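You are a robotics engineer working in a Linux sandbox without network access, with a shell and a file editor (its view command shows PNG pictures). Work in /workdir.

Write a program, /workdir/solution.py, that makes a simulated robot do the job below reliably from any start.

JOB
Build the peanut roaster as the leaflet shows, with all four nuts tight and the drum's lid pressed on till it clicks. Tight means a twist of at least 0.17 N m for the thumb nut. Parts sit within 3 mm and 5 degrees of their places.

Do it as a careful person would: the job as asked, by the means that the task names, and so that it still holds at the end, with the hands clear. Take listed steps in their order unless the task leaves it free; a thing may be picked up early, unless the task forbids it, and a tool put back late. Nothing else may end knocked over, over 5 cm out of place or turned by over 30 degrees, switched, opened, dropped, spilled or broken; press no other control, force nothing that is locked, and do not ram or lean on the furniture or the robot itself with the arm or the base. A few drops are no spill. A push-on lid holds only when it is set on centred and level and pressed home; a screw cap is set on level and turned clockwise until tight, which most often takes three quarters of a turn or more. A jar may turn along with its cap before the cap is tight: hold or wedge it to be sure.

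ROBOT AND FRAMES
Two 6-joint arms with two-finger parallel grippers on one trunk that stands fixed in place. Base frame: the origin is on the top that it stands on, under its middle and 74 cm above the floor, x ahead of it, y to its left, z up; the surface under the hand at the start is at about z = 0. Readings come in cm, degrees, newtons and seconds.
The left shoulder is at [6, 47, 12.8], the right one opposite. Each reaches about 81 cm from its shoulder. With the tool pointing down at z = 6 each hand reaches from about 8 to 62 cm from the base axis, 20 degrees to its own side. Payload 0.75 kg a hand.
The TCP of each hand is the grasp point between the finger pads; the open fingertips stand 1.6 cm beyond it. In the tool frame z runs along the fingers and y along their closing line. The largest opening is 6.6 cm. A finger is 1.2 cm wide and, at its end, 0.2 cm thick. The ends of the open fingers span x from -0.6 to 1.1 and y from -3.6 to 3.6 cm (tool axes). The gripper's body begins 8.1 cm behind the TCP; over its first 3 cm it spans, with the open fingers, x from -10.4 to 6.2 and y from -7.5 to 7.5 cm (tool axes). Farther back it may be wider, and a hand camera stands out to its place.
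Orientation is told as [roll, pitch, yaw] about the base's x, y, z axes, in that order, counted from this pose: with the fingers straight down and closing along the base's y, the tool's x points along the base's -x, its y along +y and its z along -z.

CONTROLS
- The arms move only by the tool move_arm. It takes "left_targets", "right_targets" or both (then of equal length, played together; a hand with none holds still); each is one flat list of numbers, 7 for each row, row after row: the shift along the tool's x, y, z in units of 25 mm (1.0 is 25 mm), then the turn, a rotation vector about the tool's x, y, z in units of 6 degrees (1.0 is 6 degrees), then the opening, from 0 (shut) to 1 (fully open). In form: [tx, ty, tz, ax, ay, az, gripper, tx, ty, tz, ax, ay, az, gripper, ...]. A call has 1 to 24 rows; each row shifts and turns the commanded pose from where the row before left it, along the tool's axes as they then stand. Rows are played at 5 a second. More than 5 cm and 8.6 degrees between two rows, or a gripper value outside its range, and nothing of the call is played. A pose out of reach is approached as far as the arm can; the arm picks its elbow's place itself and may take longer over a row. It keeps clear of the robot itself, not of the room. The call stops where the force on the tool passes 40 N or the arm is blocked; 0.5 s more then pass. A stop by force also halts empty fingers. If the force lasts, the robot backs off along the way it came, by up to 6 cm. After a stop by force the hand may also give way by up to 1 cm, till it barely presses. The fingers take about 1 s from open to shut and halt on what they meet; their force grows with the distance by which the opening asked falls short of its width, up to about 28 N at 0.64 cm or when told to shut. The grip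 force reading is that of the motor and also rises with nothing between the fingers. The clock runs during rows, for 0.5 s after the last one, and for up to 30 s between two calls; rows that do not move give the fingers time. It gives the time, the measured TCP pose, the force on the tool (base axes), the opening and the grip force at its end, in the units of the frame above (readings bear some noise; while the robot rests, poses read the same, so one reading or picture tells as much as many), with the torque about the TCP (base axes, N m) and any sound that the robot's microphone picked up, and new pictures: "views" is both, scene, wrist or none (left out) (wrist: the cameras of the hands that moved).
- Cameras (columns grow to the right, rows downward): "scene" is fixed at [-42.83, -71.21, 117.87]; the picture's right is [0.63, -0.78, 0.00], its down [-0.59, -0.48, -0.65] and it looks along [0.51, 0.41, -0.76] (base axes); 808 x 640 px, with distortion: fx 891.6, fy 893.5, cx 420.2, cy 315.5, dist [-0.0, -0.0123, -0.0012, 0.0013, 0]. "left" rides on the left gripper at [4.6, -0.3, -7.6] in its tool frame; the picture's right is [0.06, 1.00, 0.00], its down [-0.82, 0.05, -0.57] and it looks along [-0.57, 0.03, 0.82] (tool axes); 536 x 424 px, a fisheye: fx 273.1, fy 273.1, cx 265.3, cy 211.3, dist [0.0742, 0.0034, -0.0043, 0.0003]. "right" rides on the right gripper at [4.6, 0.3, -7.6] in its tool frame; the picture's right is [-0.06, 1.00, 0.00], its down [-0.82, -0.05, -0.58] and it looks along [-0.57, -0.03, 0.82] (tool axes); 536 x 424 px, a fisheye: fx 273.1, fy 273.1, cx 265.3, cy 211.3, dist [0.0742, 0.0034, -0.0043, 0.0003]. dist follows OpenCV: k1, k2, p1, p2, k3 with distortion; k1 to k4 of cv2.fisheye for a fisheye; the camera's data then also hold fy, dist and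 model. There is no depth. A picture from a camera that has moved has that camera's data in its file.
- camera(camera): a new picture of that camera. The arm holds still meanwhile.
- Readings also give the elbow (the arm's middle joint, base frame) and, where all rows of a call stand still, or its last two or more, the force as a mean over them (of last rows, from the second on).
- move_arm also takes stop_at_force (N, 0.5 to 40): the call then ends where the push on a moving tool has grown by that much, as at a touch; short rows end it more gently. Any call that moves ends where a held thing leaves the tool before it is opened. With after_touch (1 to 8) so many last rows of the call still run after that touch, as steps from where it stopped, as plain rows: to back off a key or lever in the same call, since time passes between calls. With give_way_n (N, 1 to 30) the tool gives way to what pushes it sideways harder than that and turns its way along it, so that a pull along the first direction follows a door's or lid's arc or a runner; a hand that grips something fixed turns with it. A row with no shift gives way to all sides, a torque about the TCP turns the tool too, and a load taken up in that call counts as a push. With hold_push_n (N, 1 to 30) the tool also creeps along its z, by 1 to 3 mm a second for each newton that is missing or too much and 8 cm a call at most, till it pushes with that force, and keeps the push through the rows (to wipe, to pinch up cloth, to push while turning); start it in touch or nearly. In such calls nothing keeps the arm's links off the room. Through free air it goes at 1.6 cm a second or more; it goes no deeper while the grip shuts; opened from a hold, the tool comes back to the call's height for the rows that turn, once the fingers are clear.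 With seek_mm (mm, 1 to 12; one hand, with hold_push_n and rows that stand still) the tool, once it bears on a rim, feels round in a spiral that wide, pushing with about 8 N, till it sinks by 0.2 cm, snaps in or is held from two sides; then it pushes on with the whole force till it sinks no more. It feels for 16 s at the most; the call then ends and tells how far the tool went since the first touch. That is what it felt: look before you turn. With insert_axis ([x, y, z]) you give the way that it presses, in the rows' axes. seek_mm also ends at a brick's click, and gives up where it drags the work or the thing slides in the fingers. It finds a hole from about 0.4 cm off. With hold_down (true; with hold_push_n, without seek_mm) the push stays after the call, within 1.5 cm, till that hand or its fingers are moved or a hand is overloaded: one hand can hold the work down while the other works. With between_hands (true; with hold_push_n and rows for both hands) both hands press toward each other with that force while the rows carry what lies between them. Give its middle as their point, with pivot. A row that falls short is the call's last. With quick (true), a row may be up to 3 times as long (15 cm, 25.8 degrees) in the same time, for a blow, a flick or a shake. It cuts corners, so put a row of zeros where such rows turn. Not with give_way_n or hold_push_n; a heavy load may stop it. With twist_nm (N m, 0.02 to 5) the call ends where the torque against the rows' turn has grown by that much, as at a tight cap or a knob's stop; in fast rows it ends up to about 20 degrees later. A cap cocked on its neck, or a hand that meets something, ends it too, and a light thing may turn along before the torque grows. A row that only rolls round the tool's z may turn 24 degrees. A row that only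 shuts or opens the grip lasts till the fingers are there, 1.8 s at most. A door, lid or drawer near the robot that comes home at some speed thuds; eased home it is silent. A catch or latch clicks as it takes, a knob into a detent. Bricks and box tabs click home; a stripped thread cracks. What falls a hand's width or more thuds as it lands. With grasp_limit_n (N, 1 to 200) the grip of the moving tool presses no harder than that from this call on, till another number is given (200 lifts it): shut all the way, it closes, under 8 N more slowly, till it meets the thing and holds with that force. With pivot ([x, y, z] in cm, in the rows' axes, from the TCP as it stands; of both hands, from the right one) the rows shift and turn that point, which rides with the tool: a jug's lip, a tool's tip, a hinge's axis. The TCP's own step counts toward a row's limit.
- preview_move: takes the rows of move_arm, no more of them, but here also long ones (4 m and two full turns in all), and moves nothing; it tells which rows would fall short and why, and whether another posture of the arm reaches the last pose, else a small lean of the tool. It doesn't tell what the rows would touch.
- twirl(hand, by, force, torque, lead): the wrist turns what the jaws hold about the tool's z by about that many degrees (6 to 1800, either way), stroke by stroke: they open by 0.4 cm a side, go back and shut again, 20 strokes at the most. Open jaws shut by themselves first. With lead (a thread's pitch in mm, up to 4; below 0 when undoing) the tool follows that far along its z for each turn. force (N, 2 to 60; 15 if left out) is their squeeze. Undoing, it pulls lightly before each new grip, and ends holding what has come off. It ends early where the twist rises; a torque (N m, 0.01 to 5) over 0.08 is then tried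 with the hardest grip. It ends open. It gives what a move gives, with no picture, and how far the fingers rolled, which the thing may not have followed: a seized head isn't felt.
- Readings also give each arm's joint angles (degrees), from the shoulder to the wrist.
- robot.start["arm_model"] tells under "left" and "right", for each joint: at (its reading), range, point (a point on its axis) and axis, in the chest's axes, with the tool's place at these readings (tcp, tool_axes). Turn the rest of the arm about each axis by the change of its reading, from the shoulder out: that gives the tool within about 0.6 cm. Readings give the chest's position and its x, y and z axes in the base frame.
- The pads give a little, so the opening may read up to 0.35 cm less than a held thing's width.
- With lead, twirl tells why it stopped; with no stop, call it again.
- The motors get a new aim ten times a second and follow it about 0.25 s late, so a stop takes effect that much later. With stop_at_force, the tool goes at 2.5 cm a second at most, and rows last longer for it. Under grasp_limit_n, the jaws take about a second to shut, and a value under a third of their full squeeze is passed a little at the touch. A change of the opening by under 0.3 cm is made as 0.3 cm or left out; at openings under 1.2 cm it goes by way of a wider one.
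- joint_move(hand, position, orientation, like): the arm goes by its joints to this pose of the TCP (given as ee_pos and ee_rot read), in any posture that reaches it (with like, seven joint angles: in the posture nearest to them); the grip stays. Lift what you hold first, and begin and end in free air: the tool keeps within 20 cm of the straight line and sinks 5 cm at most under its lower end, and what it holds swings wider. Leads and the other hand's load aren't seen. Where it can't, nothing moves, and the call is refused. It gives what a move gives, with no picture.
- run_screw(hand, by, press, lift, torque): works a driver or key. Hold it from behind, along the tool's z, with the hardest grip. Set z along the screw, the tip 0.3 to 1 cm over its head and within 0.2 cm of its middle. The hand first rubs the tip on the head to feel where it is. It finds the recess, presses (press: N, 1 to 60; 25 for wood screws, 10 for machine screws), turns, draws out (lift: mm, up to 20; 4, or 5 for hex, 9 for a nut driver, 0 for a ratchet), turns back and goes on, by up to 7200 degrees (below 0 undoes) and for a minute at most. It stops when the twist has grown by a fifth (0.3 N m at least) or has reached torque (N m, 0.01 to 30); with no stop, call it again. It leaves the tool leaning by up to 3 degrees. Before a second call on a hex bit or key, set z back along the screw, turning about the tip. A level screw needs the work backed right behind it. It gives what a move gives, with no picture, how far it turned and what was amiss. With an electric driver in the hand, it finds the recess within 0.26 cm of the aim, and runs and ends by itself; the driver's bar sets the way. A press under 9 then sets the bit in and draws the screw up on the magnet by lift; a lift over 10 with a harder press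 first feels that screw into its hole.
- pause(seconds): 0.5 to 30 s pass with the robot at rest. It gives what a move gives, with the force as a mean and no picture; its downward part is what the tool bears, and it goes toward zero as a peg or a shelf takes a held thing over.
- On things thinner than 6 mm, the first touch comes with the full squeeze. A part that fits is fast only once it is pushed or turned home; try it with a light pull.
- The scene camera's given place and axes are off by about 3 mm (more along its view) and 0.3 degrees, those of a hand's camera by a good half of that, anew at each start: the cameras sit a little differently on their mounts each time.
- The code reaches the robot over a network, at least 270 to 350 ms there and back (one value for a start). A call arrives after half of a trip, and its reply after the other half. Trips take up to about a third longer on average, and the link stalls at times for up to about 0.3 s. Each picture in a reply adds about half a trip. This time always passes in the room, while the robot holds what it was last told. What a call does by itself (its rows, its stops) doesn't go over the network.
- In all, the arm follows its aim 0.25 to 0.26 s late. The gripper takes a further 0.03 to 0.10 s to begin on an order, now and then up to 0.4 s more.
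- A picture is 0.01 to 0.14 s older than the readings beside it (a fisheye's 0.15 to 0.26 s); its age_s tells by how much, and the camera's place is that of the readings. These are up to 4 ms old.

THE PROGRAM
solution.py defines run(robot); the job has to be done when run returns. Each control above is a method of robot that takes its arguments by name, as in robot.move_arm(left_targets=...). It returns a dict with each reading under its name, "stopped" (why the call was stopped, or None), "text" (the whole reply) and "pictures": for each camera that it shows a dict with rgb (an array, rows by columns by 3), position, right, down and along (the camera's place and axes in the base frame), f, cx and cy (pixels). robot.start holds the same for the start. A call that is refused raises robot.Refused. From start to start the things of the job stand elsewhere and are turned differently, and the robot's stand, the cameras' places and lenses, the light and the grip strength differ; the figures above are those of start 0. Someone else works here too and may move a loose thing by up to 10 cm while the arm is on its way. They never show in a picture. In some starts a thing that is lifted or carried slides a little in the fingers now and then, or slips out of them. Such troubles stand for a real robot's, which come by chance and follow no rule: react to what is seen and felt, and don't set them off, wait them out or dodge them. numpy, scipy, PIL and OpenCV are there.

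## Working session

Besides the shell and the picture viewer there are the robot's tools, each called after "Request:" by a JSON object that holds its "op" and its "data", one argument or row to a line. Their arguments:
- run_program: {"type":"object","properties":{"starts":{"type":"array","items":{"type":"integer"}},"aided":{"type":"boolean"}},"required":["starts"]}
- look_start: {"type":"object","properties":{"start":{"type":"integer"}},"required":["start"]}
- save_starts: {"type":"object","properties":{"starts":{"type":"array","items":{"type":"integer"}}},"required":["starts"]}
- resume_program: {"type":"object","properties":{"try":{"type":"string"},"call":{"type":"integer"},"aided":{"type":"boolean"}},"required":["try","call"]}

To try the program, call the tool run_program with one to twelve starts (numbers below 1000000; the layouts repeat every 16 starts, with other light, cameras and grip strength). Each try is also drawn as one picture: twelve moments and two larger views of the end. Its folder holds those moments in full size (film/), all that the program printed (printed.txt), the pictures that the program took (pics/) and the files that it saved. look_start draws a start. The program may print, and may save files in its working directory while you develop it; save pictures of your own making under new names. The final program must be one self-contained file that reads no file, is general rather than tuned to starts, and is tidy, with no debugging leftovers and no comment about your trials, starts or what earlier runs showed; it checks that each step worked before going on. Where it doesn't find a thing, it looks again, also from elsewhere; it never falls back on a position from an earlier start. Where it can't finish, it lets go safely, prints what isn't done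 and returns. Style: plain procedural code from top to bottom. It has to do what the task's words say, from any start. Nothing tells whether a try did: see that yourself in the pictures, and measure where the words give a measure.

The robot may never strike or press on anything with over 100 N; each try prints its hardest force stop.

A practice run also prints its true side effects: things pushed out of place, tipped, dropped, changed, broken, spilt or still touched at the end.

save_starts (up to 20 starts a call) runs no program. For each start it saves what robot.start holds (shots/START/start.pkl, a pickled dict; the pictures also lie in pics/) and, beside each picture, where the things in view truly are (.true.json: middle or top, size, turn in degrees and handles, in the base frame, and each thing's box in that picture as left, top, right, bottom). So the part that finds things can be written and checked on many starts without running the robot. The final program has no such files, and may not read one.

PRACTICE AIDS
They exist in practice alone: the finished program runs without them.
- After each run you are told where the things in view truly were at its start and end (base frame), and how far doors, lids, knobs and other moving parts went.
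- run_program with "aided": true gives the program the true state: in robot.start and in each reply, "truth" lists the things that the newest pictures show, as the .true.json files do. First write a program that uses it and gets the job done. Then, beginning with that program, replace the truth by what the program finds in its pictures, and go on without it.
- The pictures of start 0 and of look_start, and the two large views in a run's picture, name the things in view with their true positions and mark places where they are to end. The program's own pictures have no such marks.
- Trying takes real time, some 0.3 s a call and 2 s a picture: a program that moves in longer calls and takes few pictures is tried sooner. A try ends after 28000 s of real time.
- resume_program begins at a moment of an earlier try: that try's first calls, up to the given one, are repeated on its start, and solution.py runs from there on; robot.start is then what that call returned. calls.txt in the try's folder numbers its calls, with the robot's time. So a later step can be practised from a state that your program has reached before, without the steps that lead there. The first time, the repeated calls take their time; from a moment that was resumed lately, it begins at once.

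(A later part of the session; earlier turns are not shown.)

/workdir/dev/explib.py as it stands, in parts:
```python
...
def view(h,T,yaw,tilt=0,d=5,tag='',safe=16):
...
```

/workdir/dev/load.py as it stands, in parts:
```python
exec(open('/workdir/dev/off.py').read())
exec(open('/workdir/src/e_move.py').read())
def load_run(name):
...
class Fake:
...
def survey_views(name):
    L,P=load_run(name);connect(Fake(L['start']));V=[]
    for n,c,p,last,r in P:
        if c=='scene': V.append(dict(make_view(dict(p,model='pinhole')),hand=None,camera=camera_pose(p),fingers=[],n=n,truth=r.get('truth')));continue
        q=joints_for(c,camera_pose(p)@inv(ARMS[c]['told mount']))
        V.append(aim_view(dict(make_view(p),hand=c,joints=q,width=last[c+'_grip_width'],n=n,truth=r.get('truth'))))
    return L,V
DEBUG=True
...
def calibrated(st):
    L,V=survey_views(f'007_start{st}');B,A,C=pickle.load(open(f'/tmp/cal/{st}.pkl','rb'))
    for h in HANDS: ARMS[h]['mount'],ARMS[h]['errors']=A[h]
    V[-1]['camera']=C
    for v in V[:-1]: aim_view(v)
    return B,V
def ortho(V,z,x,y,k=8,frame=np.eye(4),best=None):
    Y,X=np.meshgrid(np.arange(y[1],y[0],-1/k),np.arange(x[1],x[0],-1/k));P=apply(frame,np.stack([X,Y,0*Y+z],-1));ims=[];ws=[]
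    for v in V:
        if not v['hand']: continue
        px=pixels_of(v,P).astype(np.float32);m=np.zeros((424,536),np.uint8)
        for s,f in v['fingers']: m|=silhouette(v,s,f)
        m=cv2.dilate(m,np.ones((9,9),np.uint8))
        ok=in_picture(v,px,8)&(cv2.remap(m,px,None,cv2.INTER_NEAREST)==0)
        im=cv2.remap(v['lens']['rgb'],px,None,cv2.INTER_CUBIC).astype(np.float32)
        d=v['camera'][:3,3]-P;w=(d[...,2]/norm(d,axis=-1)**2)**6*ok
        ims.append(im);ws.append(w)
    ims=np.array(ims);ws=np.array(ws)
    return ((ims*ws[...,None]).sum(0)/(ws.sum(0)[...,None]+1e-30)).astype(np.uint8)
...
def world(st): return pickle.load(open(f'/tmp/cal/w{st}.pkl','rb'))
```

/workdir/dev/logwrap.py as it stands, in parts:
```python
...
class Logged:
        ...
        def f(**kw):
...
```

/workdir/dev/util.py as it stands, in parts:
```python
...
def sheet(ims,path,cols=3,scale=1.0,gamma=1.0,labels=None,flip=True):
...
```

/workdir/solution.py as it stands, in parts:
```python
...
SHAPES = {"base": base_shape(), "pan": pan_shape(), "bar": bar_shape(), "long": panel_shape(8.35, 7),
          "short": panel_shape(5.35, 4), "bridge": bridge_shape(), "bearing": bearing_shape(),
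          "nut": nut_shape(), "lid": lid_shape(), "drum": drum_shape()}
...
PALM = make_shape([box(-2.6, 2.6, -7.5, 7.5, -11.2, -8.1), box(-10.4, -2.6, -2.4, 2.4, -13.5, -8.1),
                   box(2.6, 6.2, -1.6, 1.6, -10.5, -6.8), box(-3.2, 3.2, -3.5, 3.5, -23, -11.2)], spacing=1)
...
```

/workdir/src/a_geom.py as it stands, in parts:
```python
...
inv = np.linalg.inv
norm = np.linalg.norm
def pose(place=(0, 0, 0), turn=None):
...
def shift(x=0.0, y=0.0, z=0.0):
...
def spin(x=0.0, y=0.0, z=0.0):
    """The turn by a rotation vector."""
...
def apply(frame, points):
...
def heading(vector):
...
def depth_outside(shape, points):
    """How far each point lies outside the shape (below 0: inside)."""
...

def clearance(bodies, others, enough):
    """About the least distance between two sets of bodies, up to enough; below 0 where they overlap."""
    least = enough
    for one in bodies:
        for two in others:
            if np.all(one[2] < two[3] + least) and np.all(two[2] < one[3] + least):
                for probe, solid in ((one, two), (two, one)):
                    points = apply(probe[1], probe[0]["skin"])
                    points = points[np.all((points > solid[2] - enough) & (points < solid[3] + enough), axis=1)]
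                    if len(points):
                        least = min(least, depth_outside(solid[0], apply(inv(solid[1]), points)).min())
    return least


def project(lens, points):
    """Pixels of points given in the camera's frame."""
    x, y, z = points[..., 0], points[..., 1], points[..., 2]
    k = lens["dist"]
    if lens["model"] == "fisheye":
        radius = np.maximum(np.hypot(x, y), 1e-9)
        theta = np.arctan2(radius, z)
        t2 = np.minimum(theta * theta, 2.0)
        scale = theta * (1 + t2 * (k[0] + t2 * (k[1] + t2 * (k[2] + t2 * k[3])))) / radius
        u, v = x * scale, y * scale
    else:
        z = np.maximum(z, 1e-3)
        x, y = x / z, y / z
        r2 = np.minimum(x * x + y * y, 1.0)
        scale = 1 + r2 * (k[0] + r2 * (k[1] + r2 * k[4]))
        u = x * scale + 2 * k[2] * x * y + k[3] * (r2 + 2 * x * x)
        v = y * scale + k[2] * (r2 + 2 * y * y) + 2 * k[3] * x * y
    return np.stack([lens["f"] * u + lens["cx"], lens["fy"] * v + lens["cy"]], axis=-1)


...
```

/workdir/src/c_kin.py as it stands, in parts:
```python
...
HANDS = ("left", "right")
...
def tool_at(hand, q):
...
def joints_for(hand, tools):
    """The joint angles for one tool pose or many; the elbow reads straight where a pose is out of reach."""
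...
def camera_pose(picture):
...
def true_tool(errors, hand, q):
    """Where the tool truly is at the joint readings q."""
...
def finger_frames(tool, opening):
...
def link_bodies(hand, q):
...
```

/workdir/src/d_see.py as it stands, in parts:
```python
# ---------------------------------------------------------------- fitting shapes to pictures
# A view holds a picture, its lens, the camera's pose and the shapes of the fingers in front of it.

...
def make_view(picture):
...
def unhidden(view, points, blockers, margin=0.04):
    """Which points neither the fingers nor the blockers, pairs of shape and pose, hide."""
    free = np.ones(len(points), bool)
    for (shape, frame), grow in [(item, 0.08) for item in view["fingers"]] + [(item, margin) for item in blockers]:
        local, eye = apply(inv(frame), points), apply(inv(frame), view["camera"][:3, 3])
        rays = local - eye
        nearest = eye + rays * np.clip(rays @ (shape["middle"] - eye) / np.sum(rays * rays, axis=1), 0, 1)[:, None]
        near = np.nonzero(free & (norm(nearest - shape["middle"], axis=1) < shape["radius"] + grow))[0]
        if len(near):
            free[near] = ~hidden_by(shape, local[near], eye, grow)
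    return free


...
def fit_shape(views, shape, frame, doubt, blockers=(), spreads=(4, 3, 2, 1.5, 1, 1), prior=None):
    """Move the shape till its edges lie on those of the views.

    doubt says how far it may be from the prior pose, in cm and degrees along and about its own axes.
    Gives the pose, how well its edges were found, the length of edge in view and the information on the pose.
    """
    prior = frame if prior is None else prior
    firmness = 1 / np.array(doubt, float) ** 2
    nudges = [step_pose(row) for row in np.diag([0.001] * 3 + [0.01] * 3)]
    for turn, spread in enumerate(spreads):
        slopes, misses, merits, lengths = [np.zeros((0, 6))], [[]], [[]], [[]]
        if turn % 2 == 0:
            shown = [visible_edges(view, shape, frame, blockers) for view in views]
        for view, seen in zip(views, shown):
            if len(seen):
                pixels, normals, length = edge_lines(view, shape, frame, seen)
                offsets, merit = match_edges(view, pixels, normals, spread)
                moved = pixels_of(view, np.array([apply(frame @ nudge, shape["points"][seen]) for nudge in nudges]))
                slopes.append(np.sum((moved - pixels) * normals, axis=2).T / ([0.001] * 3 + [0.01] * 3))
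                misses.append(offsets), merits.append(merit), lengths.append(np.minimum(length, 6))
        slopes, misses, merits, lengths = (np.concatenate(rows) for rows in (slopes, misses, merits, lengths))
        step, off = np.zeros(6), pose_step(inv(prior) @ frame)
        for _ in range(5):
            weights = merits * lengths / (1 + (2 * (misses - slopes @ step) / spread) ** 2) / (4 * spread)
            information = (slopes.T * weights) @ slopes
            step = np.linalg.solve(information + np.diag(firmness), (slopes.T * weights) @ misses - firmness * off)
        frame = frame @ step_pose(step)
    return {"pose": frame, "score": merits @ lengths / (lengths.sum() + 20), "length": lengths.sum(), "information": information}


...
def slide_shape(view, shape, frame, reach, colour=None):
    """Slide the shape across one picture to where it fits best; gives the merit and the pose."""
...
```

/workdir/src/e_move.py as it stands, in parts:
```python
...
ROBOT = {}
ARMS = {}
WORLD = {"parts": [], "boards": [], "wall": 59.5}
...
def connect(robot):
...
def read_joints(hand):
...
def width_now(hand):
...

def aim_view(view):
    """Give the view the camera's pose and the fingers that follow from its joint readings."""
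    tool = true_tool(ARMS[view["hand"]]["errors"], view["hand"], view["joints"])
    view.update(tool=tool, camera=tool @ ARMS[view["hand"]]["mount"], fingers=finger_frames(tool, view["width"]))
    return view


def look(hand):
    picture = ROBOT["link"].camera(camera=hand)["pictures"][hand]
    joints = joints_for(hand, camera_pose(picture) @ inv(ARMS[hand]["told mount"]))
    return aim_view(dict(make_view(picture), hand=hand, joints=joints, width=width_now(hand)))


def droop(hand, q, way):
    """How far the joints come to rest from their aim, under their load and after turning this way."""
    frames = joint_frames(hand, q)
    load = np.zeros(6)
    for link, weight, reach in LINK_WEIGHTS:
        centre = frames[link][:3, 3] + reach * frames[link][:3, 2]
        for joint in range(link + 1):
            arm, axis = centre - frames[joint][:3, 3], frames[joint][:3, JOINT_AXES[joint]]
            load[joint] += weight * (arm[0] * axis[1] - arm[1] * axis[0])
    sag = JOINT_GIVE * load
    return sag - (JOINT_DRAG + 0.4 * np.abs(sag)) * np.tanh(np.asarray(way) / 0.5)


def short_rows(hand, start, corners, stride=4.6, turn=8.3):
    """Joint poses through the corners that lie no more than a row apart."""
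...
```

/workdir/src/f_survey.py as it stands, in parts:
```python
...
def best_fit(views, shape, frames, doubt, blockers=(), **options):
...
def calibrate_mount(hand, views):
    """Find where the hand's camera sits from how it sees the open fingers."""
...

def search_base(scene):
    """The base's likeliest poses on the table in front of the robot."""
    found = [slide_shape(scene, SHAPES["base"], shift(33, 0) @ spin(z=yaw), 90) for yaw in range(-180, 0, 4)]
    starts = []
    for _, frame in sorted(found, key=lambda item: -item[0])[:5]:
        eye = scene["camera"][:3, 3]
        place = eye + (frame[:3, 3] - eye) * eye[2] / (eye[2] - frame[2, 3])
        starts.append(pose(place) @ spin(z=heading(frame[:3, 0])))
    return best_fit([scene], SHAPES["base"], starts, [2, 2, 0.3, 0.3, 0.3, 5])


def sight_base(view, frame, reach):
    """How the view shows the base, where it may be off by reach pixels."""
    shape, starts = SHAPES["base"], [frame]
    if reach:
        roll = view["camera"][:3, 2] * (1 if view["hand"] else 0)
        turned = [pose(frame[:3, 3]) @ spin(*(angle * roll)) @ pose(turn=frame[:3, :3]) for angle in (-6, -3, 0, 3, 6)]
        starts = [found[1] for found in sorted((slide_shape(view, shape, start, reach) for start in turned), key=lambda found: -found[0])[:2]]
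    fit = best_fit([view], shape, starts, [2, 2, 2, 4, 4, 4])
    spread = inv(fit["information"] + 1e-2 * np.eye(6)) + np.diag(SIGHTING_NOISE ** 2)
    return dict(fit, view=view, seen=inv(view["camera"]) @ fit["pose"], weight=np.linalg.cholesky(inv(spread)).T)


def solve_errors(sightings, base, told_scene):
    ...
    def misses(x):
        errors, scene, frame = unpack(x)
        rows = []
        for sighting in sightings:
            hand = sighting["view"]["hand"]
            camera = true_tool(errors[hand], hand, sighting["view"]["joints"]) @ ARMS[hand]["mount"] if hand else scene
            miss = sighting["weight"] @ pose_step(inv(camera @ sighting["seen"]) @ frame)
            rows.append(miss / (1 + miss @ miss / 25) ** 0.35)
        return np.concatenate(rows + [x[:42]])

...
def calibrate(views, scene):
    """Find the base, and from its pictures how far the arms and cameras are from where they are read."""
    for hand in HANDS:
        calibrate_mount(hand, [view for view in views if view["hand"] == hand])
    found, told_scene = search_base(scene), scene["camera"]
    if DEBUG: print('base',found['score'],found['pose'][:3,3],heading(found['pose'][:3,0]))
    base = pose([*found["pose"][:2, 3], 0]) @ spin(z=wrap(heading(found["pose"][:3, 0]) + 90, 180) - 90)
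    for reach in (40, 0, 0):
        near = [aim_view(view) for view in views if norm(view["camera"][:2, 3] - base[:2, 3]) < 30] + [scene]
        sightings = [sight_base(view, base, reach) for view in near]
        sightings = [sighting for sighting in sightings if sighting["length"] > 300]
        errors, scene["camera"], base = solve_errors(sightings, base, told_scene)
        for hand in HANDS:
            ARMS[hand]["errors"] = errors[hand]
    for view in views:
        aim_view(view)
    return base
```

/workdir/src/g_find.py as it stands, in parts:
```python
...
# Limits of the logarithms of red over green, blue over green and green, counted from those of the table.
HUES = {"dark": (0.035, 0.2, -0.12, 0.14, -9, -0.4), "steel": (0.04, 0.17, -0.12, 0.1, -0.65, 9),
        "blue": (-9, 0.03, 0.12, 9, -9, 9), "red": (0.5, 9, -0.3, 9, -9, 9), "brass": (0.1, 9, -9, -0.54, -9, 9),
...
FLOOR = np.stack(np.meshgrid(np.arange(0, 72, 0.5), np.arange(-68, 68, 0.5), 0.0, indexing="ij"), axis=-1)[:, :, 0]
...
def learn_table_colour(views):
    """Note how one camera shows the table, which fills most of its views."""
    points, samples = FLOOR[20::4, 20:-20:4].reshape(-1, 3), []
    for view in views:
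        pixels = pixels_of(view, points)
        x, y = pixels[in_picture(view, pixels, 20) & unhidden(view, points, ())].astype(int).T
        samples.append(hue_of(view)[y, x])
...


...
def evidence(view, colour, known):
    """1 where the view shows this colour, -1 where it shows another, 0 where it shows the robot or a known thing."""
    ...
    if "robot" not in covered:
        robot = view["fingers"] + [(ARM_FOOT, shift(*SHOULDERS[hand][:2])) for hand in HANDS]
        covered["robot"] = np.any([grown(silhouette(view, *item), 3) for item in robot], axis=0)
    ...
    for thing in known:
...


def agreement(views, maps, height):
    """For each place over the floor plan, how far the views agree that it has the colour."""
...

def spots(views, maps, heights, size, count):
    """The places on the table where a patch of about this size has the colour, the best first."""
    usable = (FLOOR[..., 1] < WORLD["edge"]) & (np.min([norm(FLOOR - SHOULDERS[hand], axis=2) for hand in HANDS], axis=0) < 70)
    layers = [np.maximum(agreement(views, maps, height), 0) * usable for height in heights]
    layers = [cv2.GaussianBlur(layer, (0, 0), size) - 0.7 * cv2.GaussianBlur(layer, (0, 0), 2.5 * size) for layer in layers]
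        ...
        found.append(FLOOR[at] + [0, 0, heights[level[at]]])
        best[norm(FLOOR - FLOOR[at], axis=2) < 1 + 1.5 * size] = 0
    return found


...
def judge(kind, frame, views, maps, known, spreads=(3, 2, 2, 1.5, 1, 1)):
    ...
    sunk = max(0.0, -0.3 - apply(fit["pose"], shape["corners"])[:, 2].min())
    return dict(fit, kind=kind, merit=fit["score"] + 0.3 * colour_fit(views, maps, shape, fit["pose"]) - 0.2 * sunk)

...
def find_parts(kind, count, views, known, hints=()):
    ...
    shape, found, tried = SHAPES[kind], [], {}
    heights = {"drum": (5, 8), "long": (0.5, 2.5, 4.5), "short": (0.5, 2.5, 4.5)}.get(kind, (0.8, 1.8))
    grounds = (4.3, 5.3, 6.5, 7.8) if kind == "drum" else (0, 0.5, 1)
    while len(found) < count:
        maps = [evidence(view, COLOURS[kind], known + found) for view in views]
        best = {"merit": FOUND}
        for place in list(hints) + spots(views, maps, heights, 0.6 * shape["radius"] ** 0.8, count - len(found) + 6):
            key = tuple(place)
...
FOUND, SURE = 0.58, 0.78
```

View /workdir/viz/o.png

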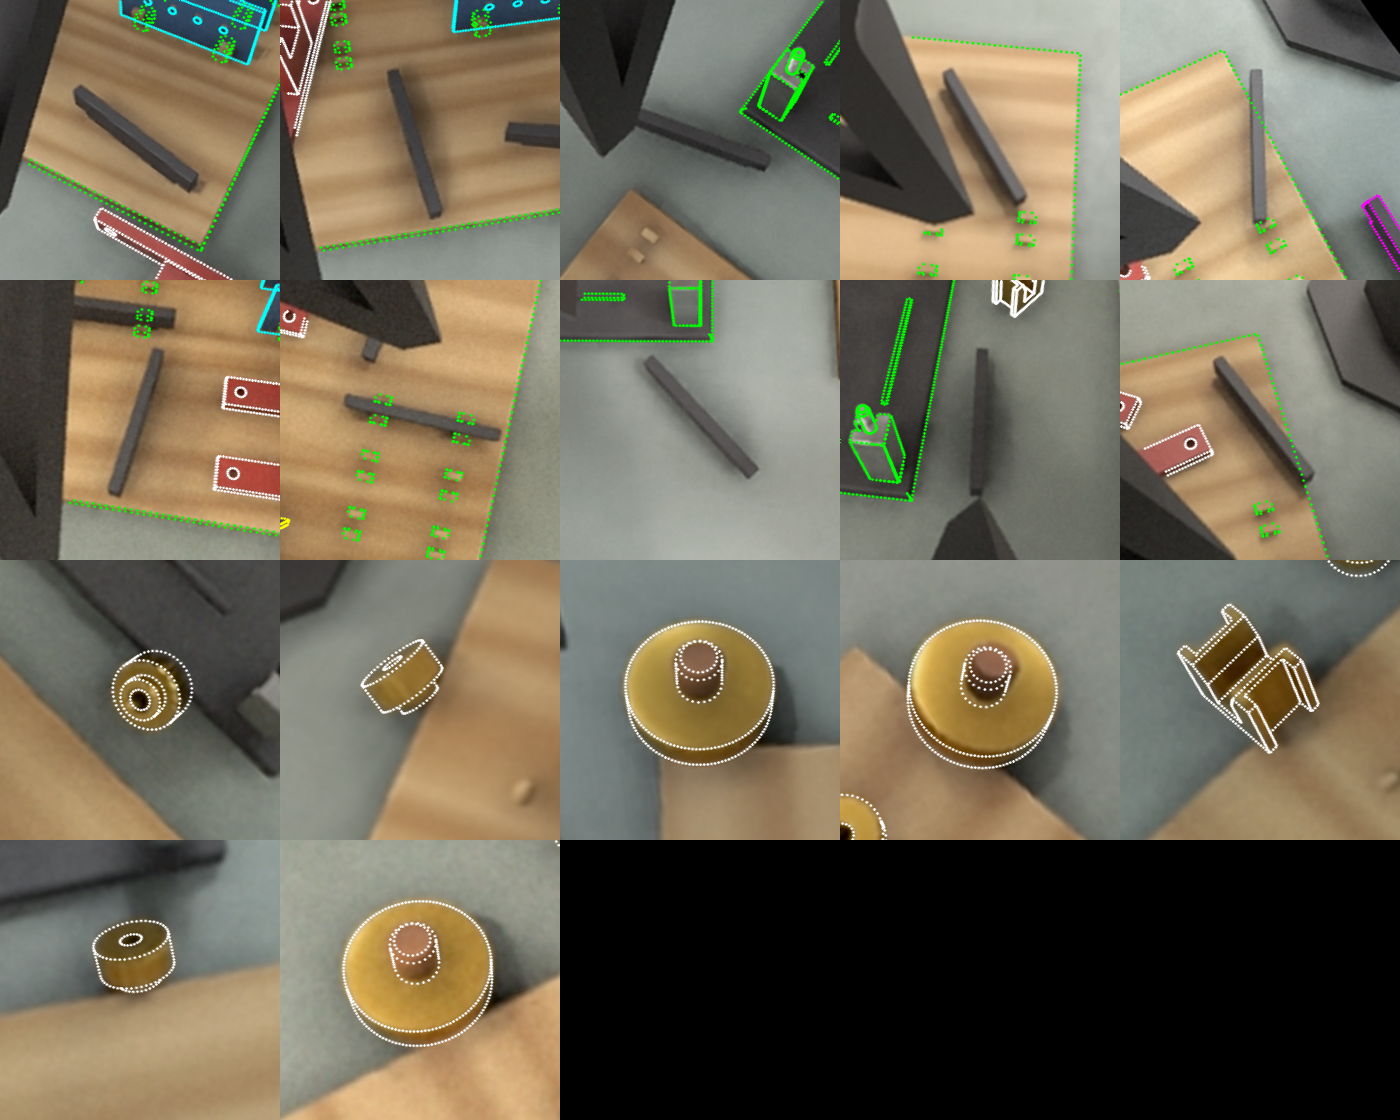

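```bash
cd /workdir && cat > /tmp/a.py <<'EOF'
exec(open('/workdir/dev/load.py').read())
exec(open('/workdir/src/g_find.py').read())
ims=[]
for st in (2,11):
    B,V=calibrated(st);W=[w for w in world(st) if w['kind']!='bar']
    for h in HANDS+(None,): learn_table_colour([v for v in V if v['hand']==h])
    maps=[evidence(v,'dark',W) for v in V]
    for z in (0.8,1.8,2.6):
        a=agreement(V,maps,z);ims.append(np.repeat((127+127*a).astype(np.uint8)[...,None],3,2))
sheet(ims,'viz/o.png',cols=3,scale=1.6)
EOF
python3 /tmp/a.py
```

```text
(no output)
```

View /workdir/viz/o.png

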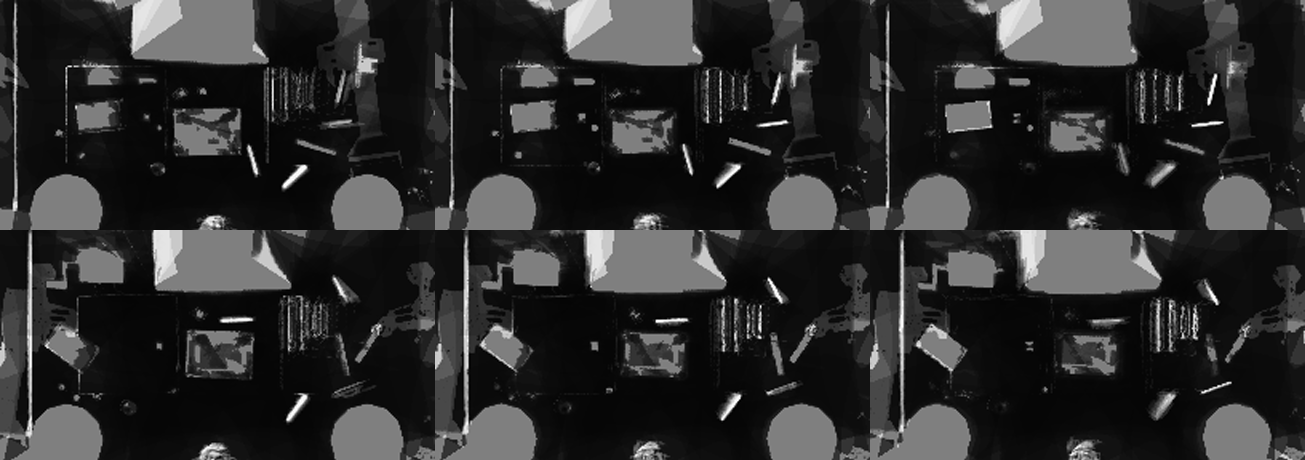

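```bash
cd /workdir && python3 - <<'EOF'
s=open('src/g_find.py').read()
s=s.replace('''def spots(views, maps, heights, size, count):''','''def spots(views, maps, known, heights, size, count):''')
s=s.replace('''    layers = [np.maximum(agreement''','''    usable &= norm(FLOOR, axis=2) > 7
    for leaflet in (thing for thing in known if thing["kind"] == "leaflet"):
        x, y, _ = np.moveaxis(apply(inv(leaflet["pose"]), FLOOR), 2, 0)
        usable &= (x < -0.5) | (np.abs(y) > 21.5)
    layers = [np.maximum(agreement''')
s=s.replace('''spots(views, maps, heights, 0.6 * shape["radius"] ** 0.8, count - len(found) + 6)''','''spots(views, maps, known, heights, size, count - len(found) + 7)''')
s=s.replace('''.get(kind, (0.8, 1.8))
''','''.get(kind, (0.8, 1.7, 2.6))
    size = 1.3 if kind == "bar" else 0.6 * shape["radius"] ** 0.8
''')
s=s.replace("1 + 1.5 * size] = 0","1 + min(1.5 * size, 2.5)] = 0")
s=s.replace('"dark": (0.035, 0.2, -0.12, 0.14, -9, -0.4)','"dark": (0.035, 0.24, -0.16, 0.14, -9, -0.36)')
s=s.replace("- 0.2 * sunk)","- 0.2 * sunk - 0.04 * (fit[\"pose\"][2, 2] < -0.4))")
s=s.replace('robot = view["fingers"] + [','robot = view["robot"] + [')
open('src/g_find.py','w').write(s)
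s=open('src/d_see.py').read()
s=s.replace('view["fingers"]','view["robot"]').replace("the shapes of the fingers in front of it","the shapes of the robot in front of it").replace("neither the fingers nor","neither the robot nor")
open('src/d_see.py','w').write(s)
s=open('src/f_survey.py').read()
s=s.replace('fingers=[]','robot=[]').replace('sighting["view"]["joints"]','sighting["view"]["postures"][hand][0]')
open('src/f_survey.py','w').write(s)
s=open('src/e_move.py').read()
a=s.index('def aim_view');b=s.index('def droop')
s=s[:a]+'''def aim_view(view):
    """Give the view the camera's pose and the parts of the robot in sight, as they follow from its joint readings."""
    view.update(robot=[], covered={})
    for hand, (q, width) in view["postures"].items():
        tool = true_tool(ARMS[hand]["errors"], hand, q)
        view["robot"] += finger_frames(tool, width)
        if hand == view["hand"]:
            view.update(tool=tool, camera=tool @ ARMS[hand]["mount"])
        elif view["hand"] is None or norm(tool[:3, 3] - tool_at(view["hand"], view["postures"][view["hand"]][0])[:3, 3]) < 40:
            view["robot"] += [(PALM, tool)] + [link[:2] for link in link_bodies(hand, q) if view["hand"] is None]
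    return view


def view_from(hand, picture):
    postures = {each: (read_joints(each), width_now(each)) for each in HANDS}
    if hand:
        postures[hand] = joints_for(hand, camera_pose(picture) @ inv(ARMS[hand]["told mount"])), width_now(hand)
    camera = None if hand else WORLD.get("scene", camera_pose(picture))
    return aim_view(dict(make_view(picture), hand=hand, postures=postures, camera=camera))


def look(hand):
    """A new view from the hand's camera, or with None from the scene camera."""
    return view_from(hand, ROBOT["link"].camera(camera=hand or "scene")["pictures"][hand or "scene"])


'''+s[b:]
open('src/e_move.py','w').write(s)
s=open('dev/load.py').read()
a=s.index("        if c=='scene': V.append");b=s.index("    return L,V")
s=s[:a]+'''        ROBOT['reply']=last;V.append(dict(view_from(None if c=='scene' else c,p),n=n,truth=r.get('truth')))
'''+s[b:]
s=s.replace("v['fingers']","v['robot']").replace("for v in V[:-1]: aim_view(v)","for v in V: aim_view(v)")
open('dev/load.py','w').write(s)
EOF
grep -n '"model"' src/a_geom.py; python3 -c "
import json;print(json.load(open('/workdir/runs/007_start0/pics/048_scene.json')))"
export OMP_NUM_THREADS=1 OPENBLAS_NUM_THREADS=1; python3 /tmp/det.py 0 1 2 3 4 5 > /tmp/o1 2>&1 & python3 /tmp/det.py 6 7 8 9 10 11 > /tmp/o2 2>&1; wait; cat /tmp/o1 /tmp/o2 | grep -v leaflet
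```

```text
212:    if lens["model"] == "fisheye":
231:    undistort = cv2.fisheye.undistortPoints if lens["model"] == "fisheye" else cv2.undistortPoints
{'position': [-42.83, -71.21, 117.87], 'right': [0.6277, -0.7784, 0.0], 'down': [-0.59, -0.4758, -0.6523], 'along': [0.5078, 0.4095, -0.7579], 'f': 891.6, 'cx': 420.2, 'cy': 315.5, 'fy': 893.5, 'dist': [-0.0, -0.0123, -0.0012, 0.0013, 0], 'model': 'radial', 'age_s': 0.028}
 |drum 9s 0.71 |pan 1s 0.92 |long 0s 0.77 0.75 |short 0s 0.75 0.74 |bridge 3s 0.95 0.94 |lid 5s 0.83 |bearing 4s 0.87 0.85 |nut 3s 0.89 0.85 0.85 0.81 |bar 5s 0.83 0.98 0.95 0.90
 |drum 9s 0.66 |pan 2s 0.84 |long 0s 0.72 0.57 |short 0s 0.66 0.65 |bridge 4s 0.86 0.87 |lid 5s 0.79 |bearing 7s 0.77 0.68 |nut 3s 0.81 0.76 0.76 0.75 |bar 6s 0.95<98 0.91 0.90<11 0.91
 |drum 5s 0.72 |pan 1s 0.93 |long 0s 0.73 0.71 |short 0s 0.67 0.73 |bridge 4s 0.92<92 0.91 |lid 5s 0.88<14 |bearing 8s 0.83 0.75 |nut 4s 0.82 0.83 0.88 0.86 |bar 6s 0.99 0.99 0.91 0.93
 |drum 9s 0.65 |pan 1s 0.86 |long 0s 0.77 0.74 |short 0s 0.75 0.74 |bridge 4s 0.93 0.89 |lid 5s 0.75 |bearing 8s 0.74 0.69<18 |nut 4s 0.79 0.75 0.74<48 0.74 |bar 6s 0.86<81 0.84 0.88 0.90
 |drum 5s 0.73 |pan 1s 0.91 |long 0s 0.73 0.70 |short 0s 0.71 0.81 |bridge 4s 0.89 0.93 |lid 5s 0.80 |bearing 4s 0.81 0.80 |nut 4s 0.82 0.80 0.81 0.89 |bar 6s 1.01<11 0.99 0.88 0.97
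 |drum 5s 0.66 |pan 2s 0.86 |long 0s 0.80 0.67 |short 0s 0.70 0.76 |bridge 4s 0.92 0.90 |lid 4s 0.80 |bearing 8s 0.77 0.72 |nut 4s 0.80 0.79 0.78 0.80 |bar 10s 1.02 0.86 0.90 0.85
 |drum 10s 0.70 |pan 1s 0.94 |long 0s 0.69 0.60 |short 0s 0.65 0.71 |bridge 4s 0.87 0.88 |lid 3s 0.79 |bearing 8s 0.81 0.71 |nut 4s 0.84 0.81 0.88 0.75<45 |bar 5s 0.81 0.86 0.89 0.90
 |drum 24s 0.59 |pan 2s 0.92 |long 0s 0.74 0.69 |short 0s 0.78 0.73 |bridge 4s 0.87 0.92 |lid 5s 0.74<14 |bearing 4s 0.83 0.79 |nut 3s 0.84 0.90 0.91 0.79 |bar 6s 1.01<92 0.95 0.93 0.95
 |drum 10s 0.64<55 |pan 1s 0.92 |long 0s 0.83 0.78 |short 0s 0.73 0.77 |bridge 3s 0.90 0.91 |lid 1s 0.87 |bearing 4s 0.91 0.92<90 |nut 4s 0.87 0.85 0.86 0.86 |bar 6s 0.94 1.00 0.91<93 0.88
 |drum 18s 0.65<56 |pan 1s 0.90 |long 0s 0.76 0.63 |short 0s 0.70 0.74 |bridge 13s 0.83 0.78 |lid 5s 0.79<13 |bearing 3s 0.81 0.80 |nut 3s 0.83 0.82<43 0.82 0.82 |bar 6s 0.85 0.84<9 0.85 0.82
 |drum 21s 0.60 |pan 1s 0.90 |long 0s 0.77 0.62 |short 0s 0.69 0.72 |bridge 4s 0.92 0.91 |lid 5s 0.76 |bearing 7s 0.77 0.70 |nut 4s 0.82 0.79 0.70 0.67<57 |bar 6s 0.96<13 0.94 0.95<11 0.93
 |drum 4s 0.76<54 |pan 2s 0.94 |long 0s 0.80 0.72 |short 0s 0.75 0.70 |bridge 3s 0.82 0.91 |lid 4s 0.85 |bearing 7s 0.87 0.72 |nut 3s 0.85 0.85 0.86 0.77<89 |bar 8s 0.92 0.88<11 0.84 0.83
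```

```bash
cd /workdir
cp /tmp/det.py dev/det.py
python3 - <<'EOF'
s=open('src/a_geom.py').read()
a=s.index('def clearance');b=s.index('def project')
s=s[:a]+'''def clearance(bodies, others, enough):
    """About the least distance between two sets of bodies, up to enough; below 0 where they overlap."""
    least, lows, highs = enough, np.array([two[2] for two in others]), np.array([two[3] for two in others])
    for one in bodies:
        for number in np.nonzero(np.all((one[2] < highs + enough) & (lows < one[3] + enough), axis=1))[0]:
            for probe, solid in ((one, others[number]), (others[number], one)):
                points = apply(inv(solid[1]) @ probe[1], probe[0]["skin"])
                points = points[np.all((points > solid[0]["bounds"][0] - least) & (points < solid[0]["bounds"][-1] + least), axis=1)]
                if len(points):
                    least = min(least, depth_outside(solid[0], points).min())
            if least < 0:
                return least
    return least


'''+s[b:]
open('src/a_geom.py','w').write(s)
s=open('src/d_see.py').read()
s=s.replace('''    doubt says how far it may be from the prior pose, in cm and degrees along and about its own axes.''','''    doubt says how far it may be from the prior pose, in cm and degrees along and about the base frame's axes.''')
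s=s.replace('''    firmness = 1 / np.array(doubt, float) ** 2
''','''    axes = np.kron(np.eye(2), prior[:3, :3])
    firmness = axes.T @ np.diag(1 / np.array(doubt, float) ** 2) @ axes
''')
s=s.replace("information + np.diag(firmness), (slopes.T * weights) @ misses - firmness * off","information + firmness, (slopes.T * weights) @ misses - firmness @ off")
open('src/d_see.py','w').write(s)
s=open('src/f_survey.py').read()
a=s.index('def search_base');b=s.index('def sight_base')
s=s[:a]+'''def search_base(scene):
    """The base's likeliest pose on the table in front of the robot."""
    dark, eye = evidence(scene, "dark", []), scene["camera"][:3, 3]
    found = [slide_shape(scene, SHAPES["base"], shift(33, 0) @ spin(z=yaw), 90, 3 * dark) for yaw in range(-180, 0, 4)]
    starts = []
    for _, frame in sorted(found, key=lambda item: -item[0])[:6]:
        place = eye + (frame[:3, 3] - eye) * eye[2] / (eye[2] - frame[2, 3])
        starts.append(slide_shape(scene, SHAPES["base"], pose(place) @ spin(z=heading(frame[:3, 0])), 8, dark)[1])
    return best_fit([scene], SHAPES["base"], starts, [2, 2, 0.3, 0.3, 0.3, 5])


'''+s[b:]
s=s.replace('''        calibrate_mount(hand, [view for view in views if view["hand"] == hand])
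''','''        calibrate_mount(hand, [view for view in views if view["hand"] == hand])
    learn_table_colour([scene])
''')
s=s.replace('''    for view in views:
        aim_view(view)
    return base''','''    WORLD["scene"] = scene["camera"]
    for view in views + [scene]:
        aim_view(view)
    for hand in HANDS:
        learn_table_colour([view for view in views if view["hand"] == hand])
    return base''')
s=s.replace("for reach in (40, 0, 0):","for reach in (40, 0):")
s='\n'.join(l for l in s.split('\n') if 'DEBUG' not in l)
open('src/f_survey.py','w').write(s)
s=open('src/g_find.py').read()
s=s.replace('''best = {"merit": FOUND}''','''best = {"merit": FOUND - 0.08 * (kind == "drum")}''')
s='\n'.join(l for l in s.split('\n') if 'DEBUG' not in l)
open('src/g_find.py','w').write(s)
EOF
cat > /tmp/a.py <<'EOF'
exec(open('/workdir/dev/load.py').read())
for f in('f_survey','g_find'): exec(open(f'/workdir/src/{f}.py').read())
for st in range(16):
    S=pickle.load(open(f'/workdir/shots/{st}/start.pkl','rb'));connect(Fake(S));v=view_from(None,S['pictures']['scene']);learn_table_colour([v]);t0=time.time();f=search_base(v)
    import json;tr=[t for t in json.load(open(glob.glob(f'/workdir/shots/{st}/pics/*scene.true.json')[0]))['things'] if t['name']=='roaster base'][0] if 0 else None
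    print(st,'%.2f'%f['score'],f['pose'][:3,3],'%.1f %.1fs'%(heading(f['pose'][:3,0]),time.time()-t0))
EOF
python3 /tmp/a.py
```

```text
0 0.61 [31.   -2.27 -0.2 ] -89.9 1.3s
1 0.54 [30.72  2.12 -0.11] -88.9 0.9s
2 0.53 [30.36  3.22  0.11] -89.3 1.4s
3 0.61 [30.37 -2.33  0.24] -89.2 1.4s
4 0.61 [31.65  0.11 -0.13] -86.6 1.1s
5 0.53 [31.15  5.32  0.02] -87.9 1.3s
6 0.52 [31.61  2.87  0.03] -89.8 1.3s
7 0.58 [35.38  1.09  0.02] -92.9 1.4s
8 0.60 [31.43  2.5  -0.74] -90.1 1.4s
9 0.52 [30.61  0.13 -0.18] -94.8 1.2s
10 0.54 [31.15  3.34 -0.08] -90.0 1.4s
11 0.54 [32.27 -0.27  0.06] -92.3 1.0s
12 0.55 [34.41 -0.44  0.15] -93.1 1.3s
13 0.57 [33.29 -0.87 -0.34] -90.9 1.4s
14 0.47 [32.97  1.47 -0.11] -98.0 1.4s
15 0.57 [31.89  0.09 -0.24] -85.7 1.4s
```

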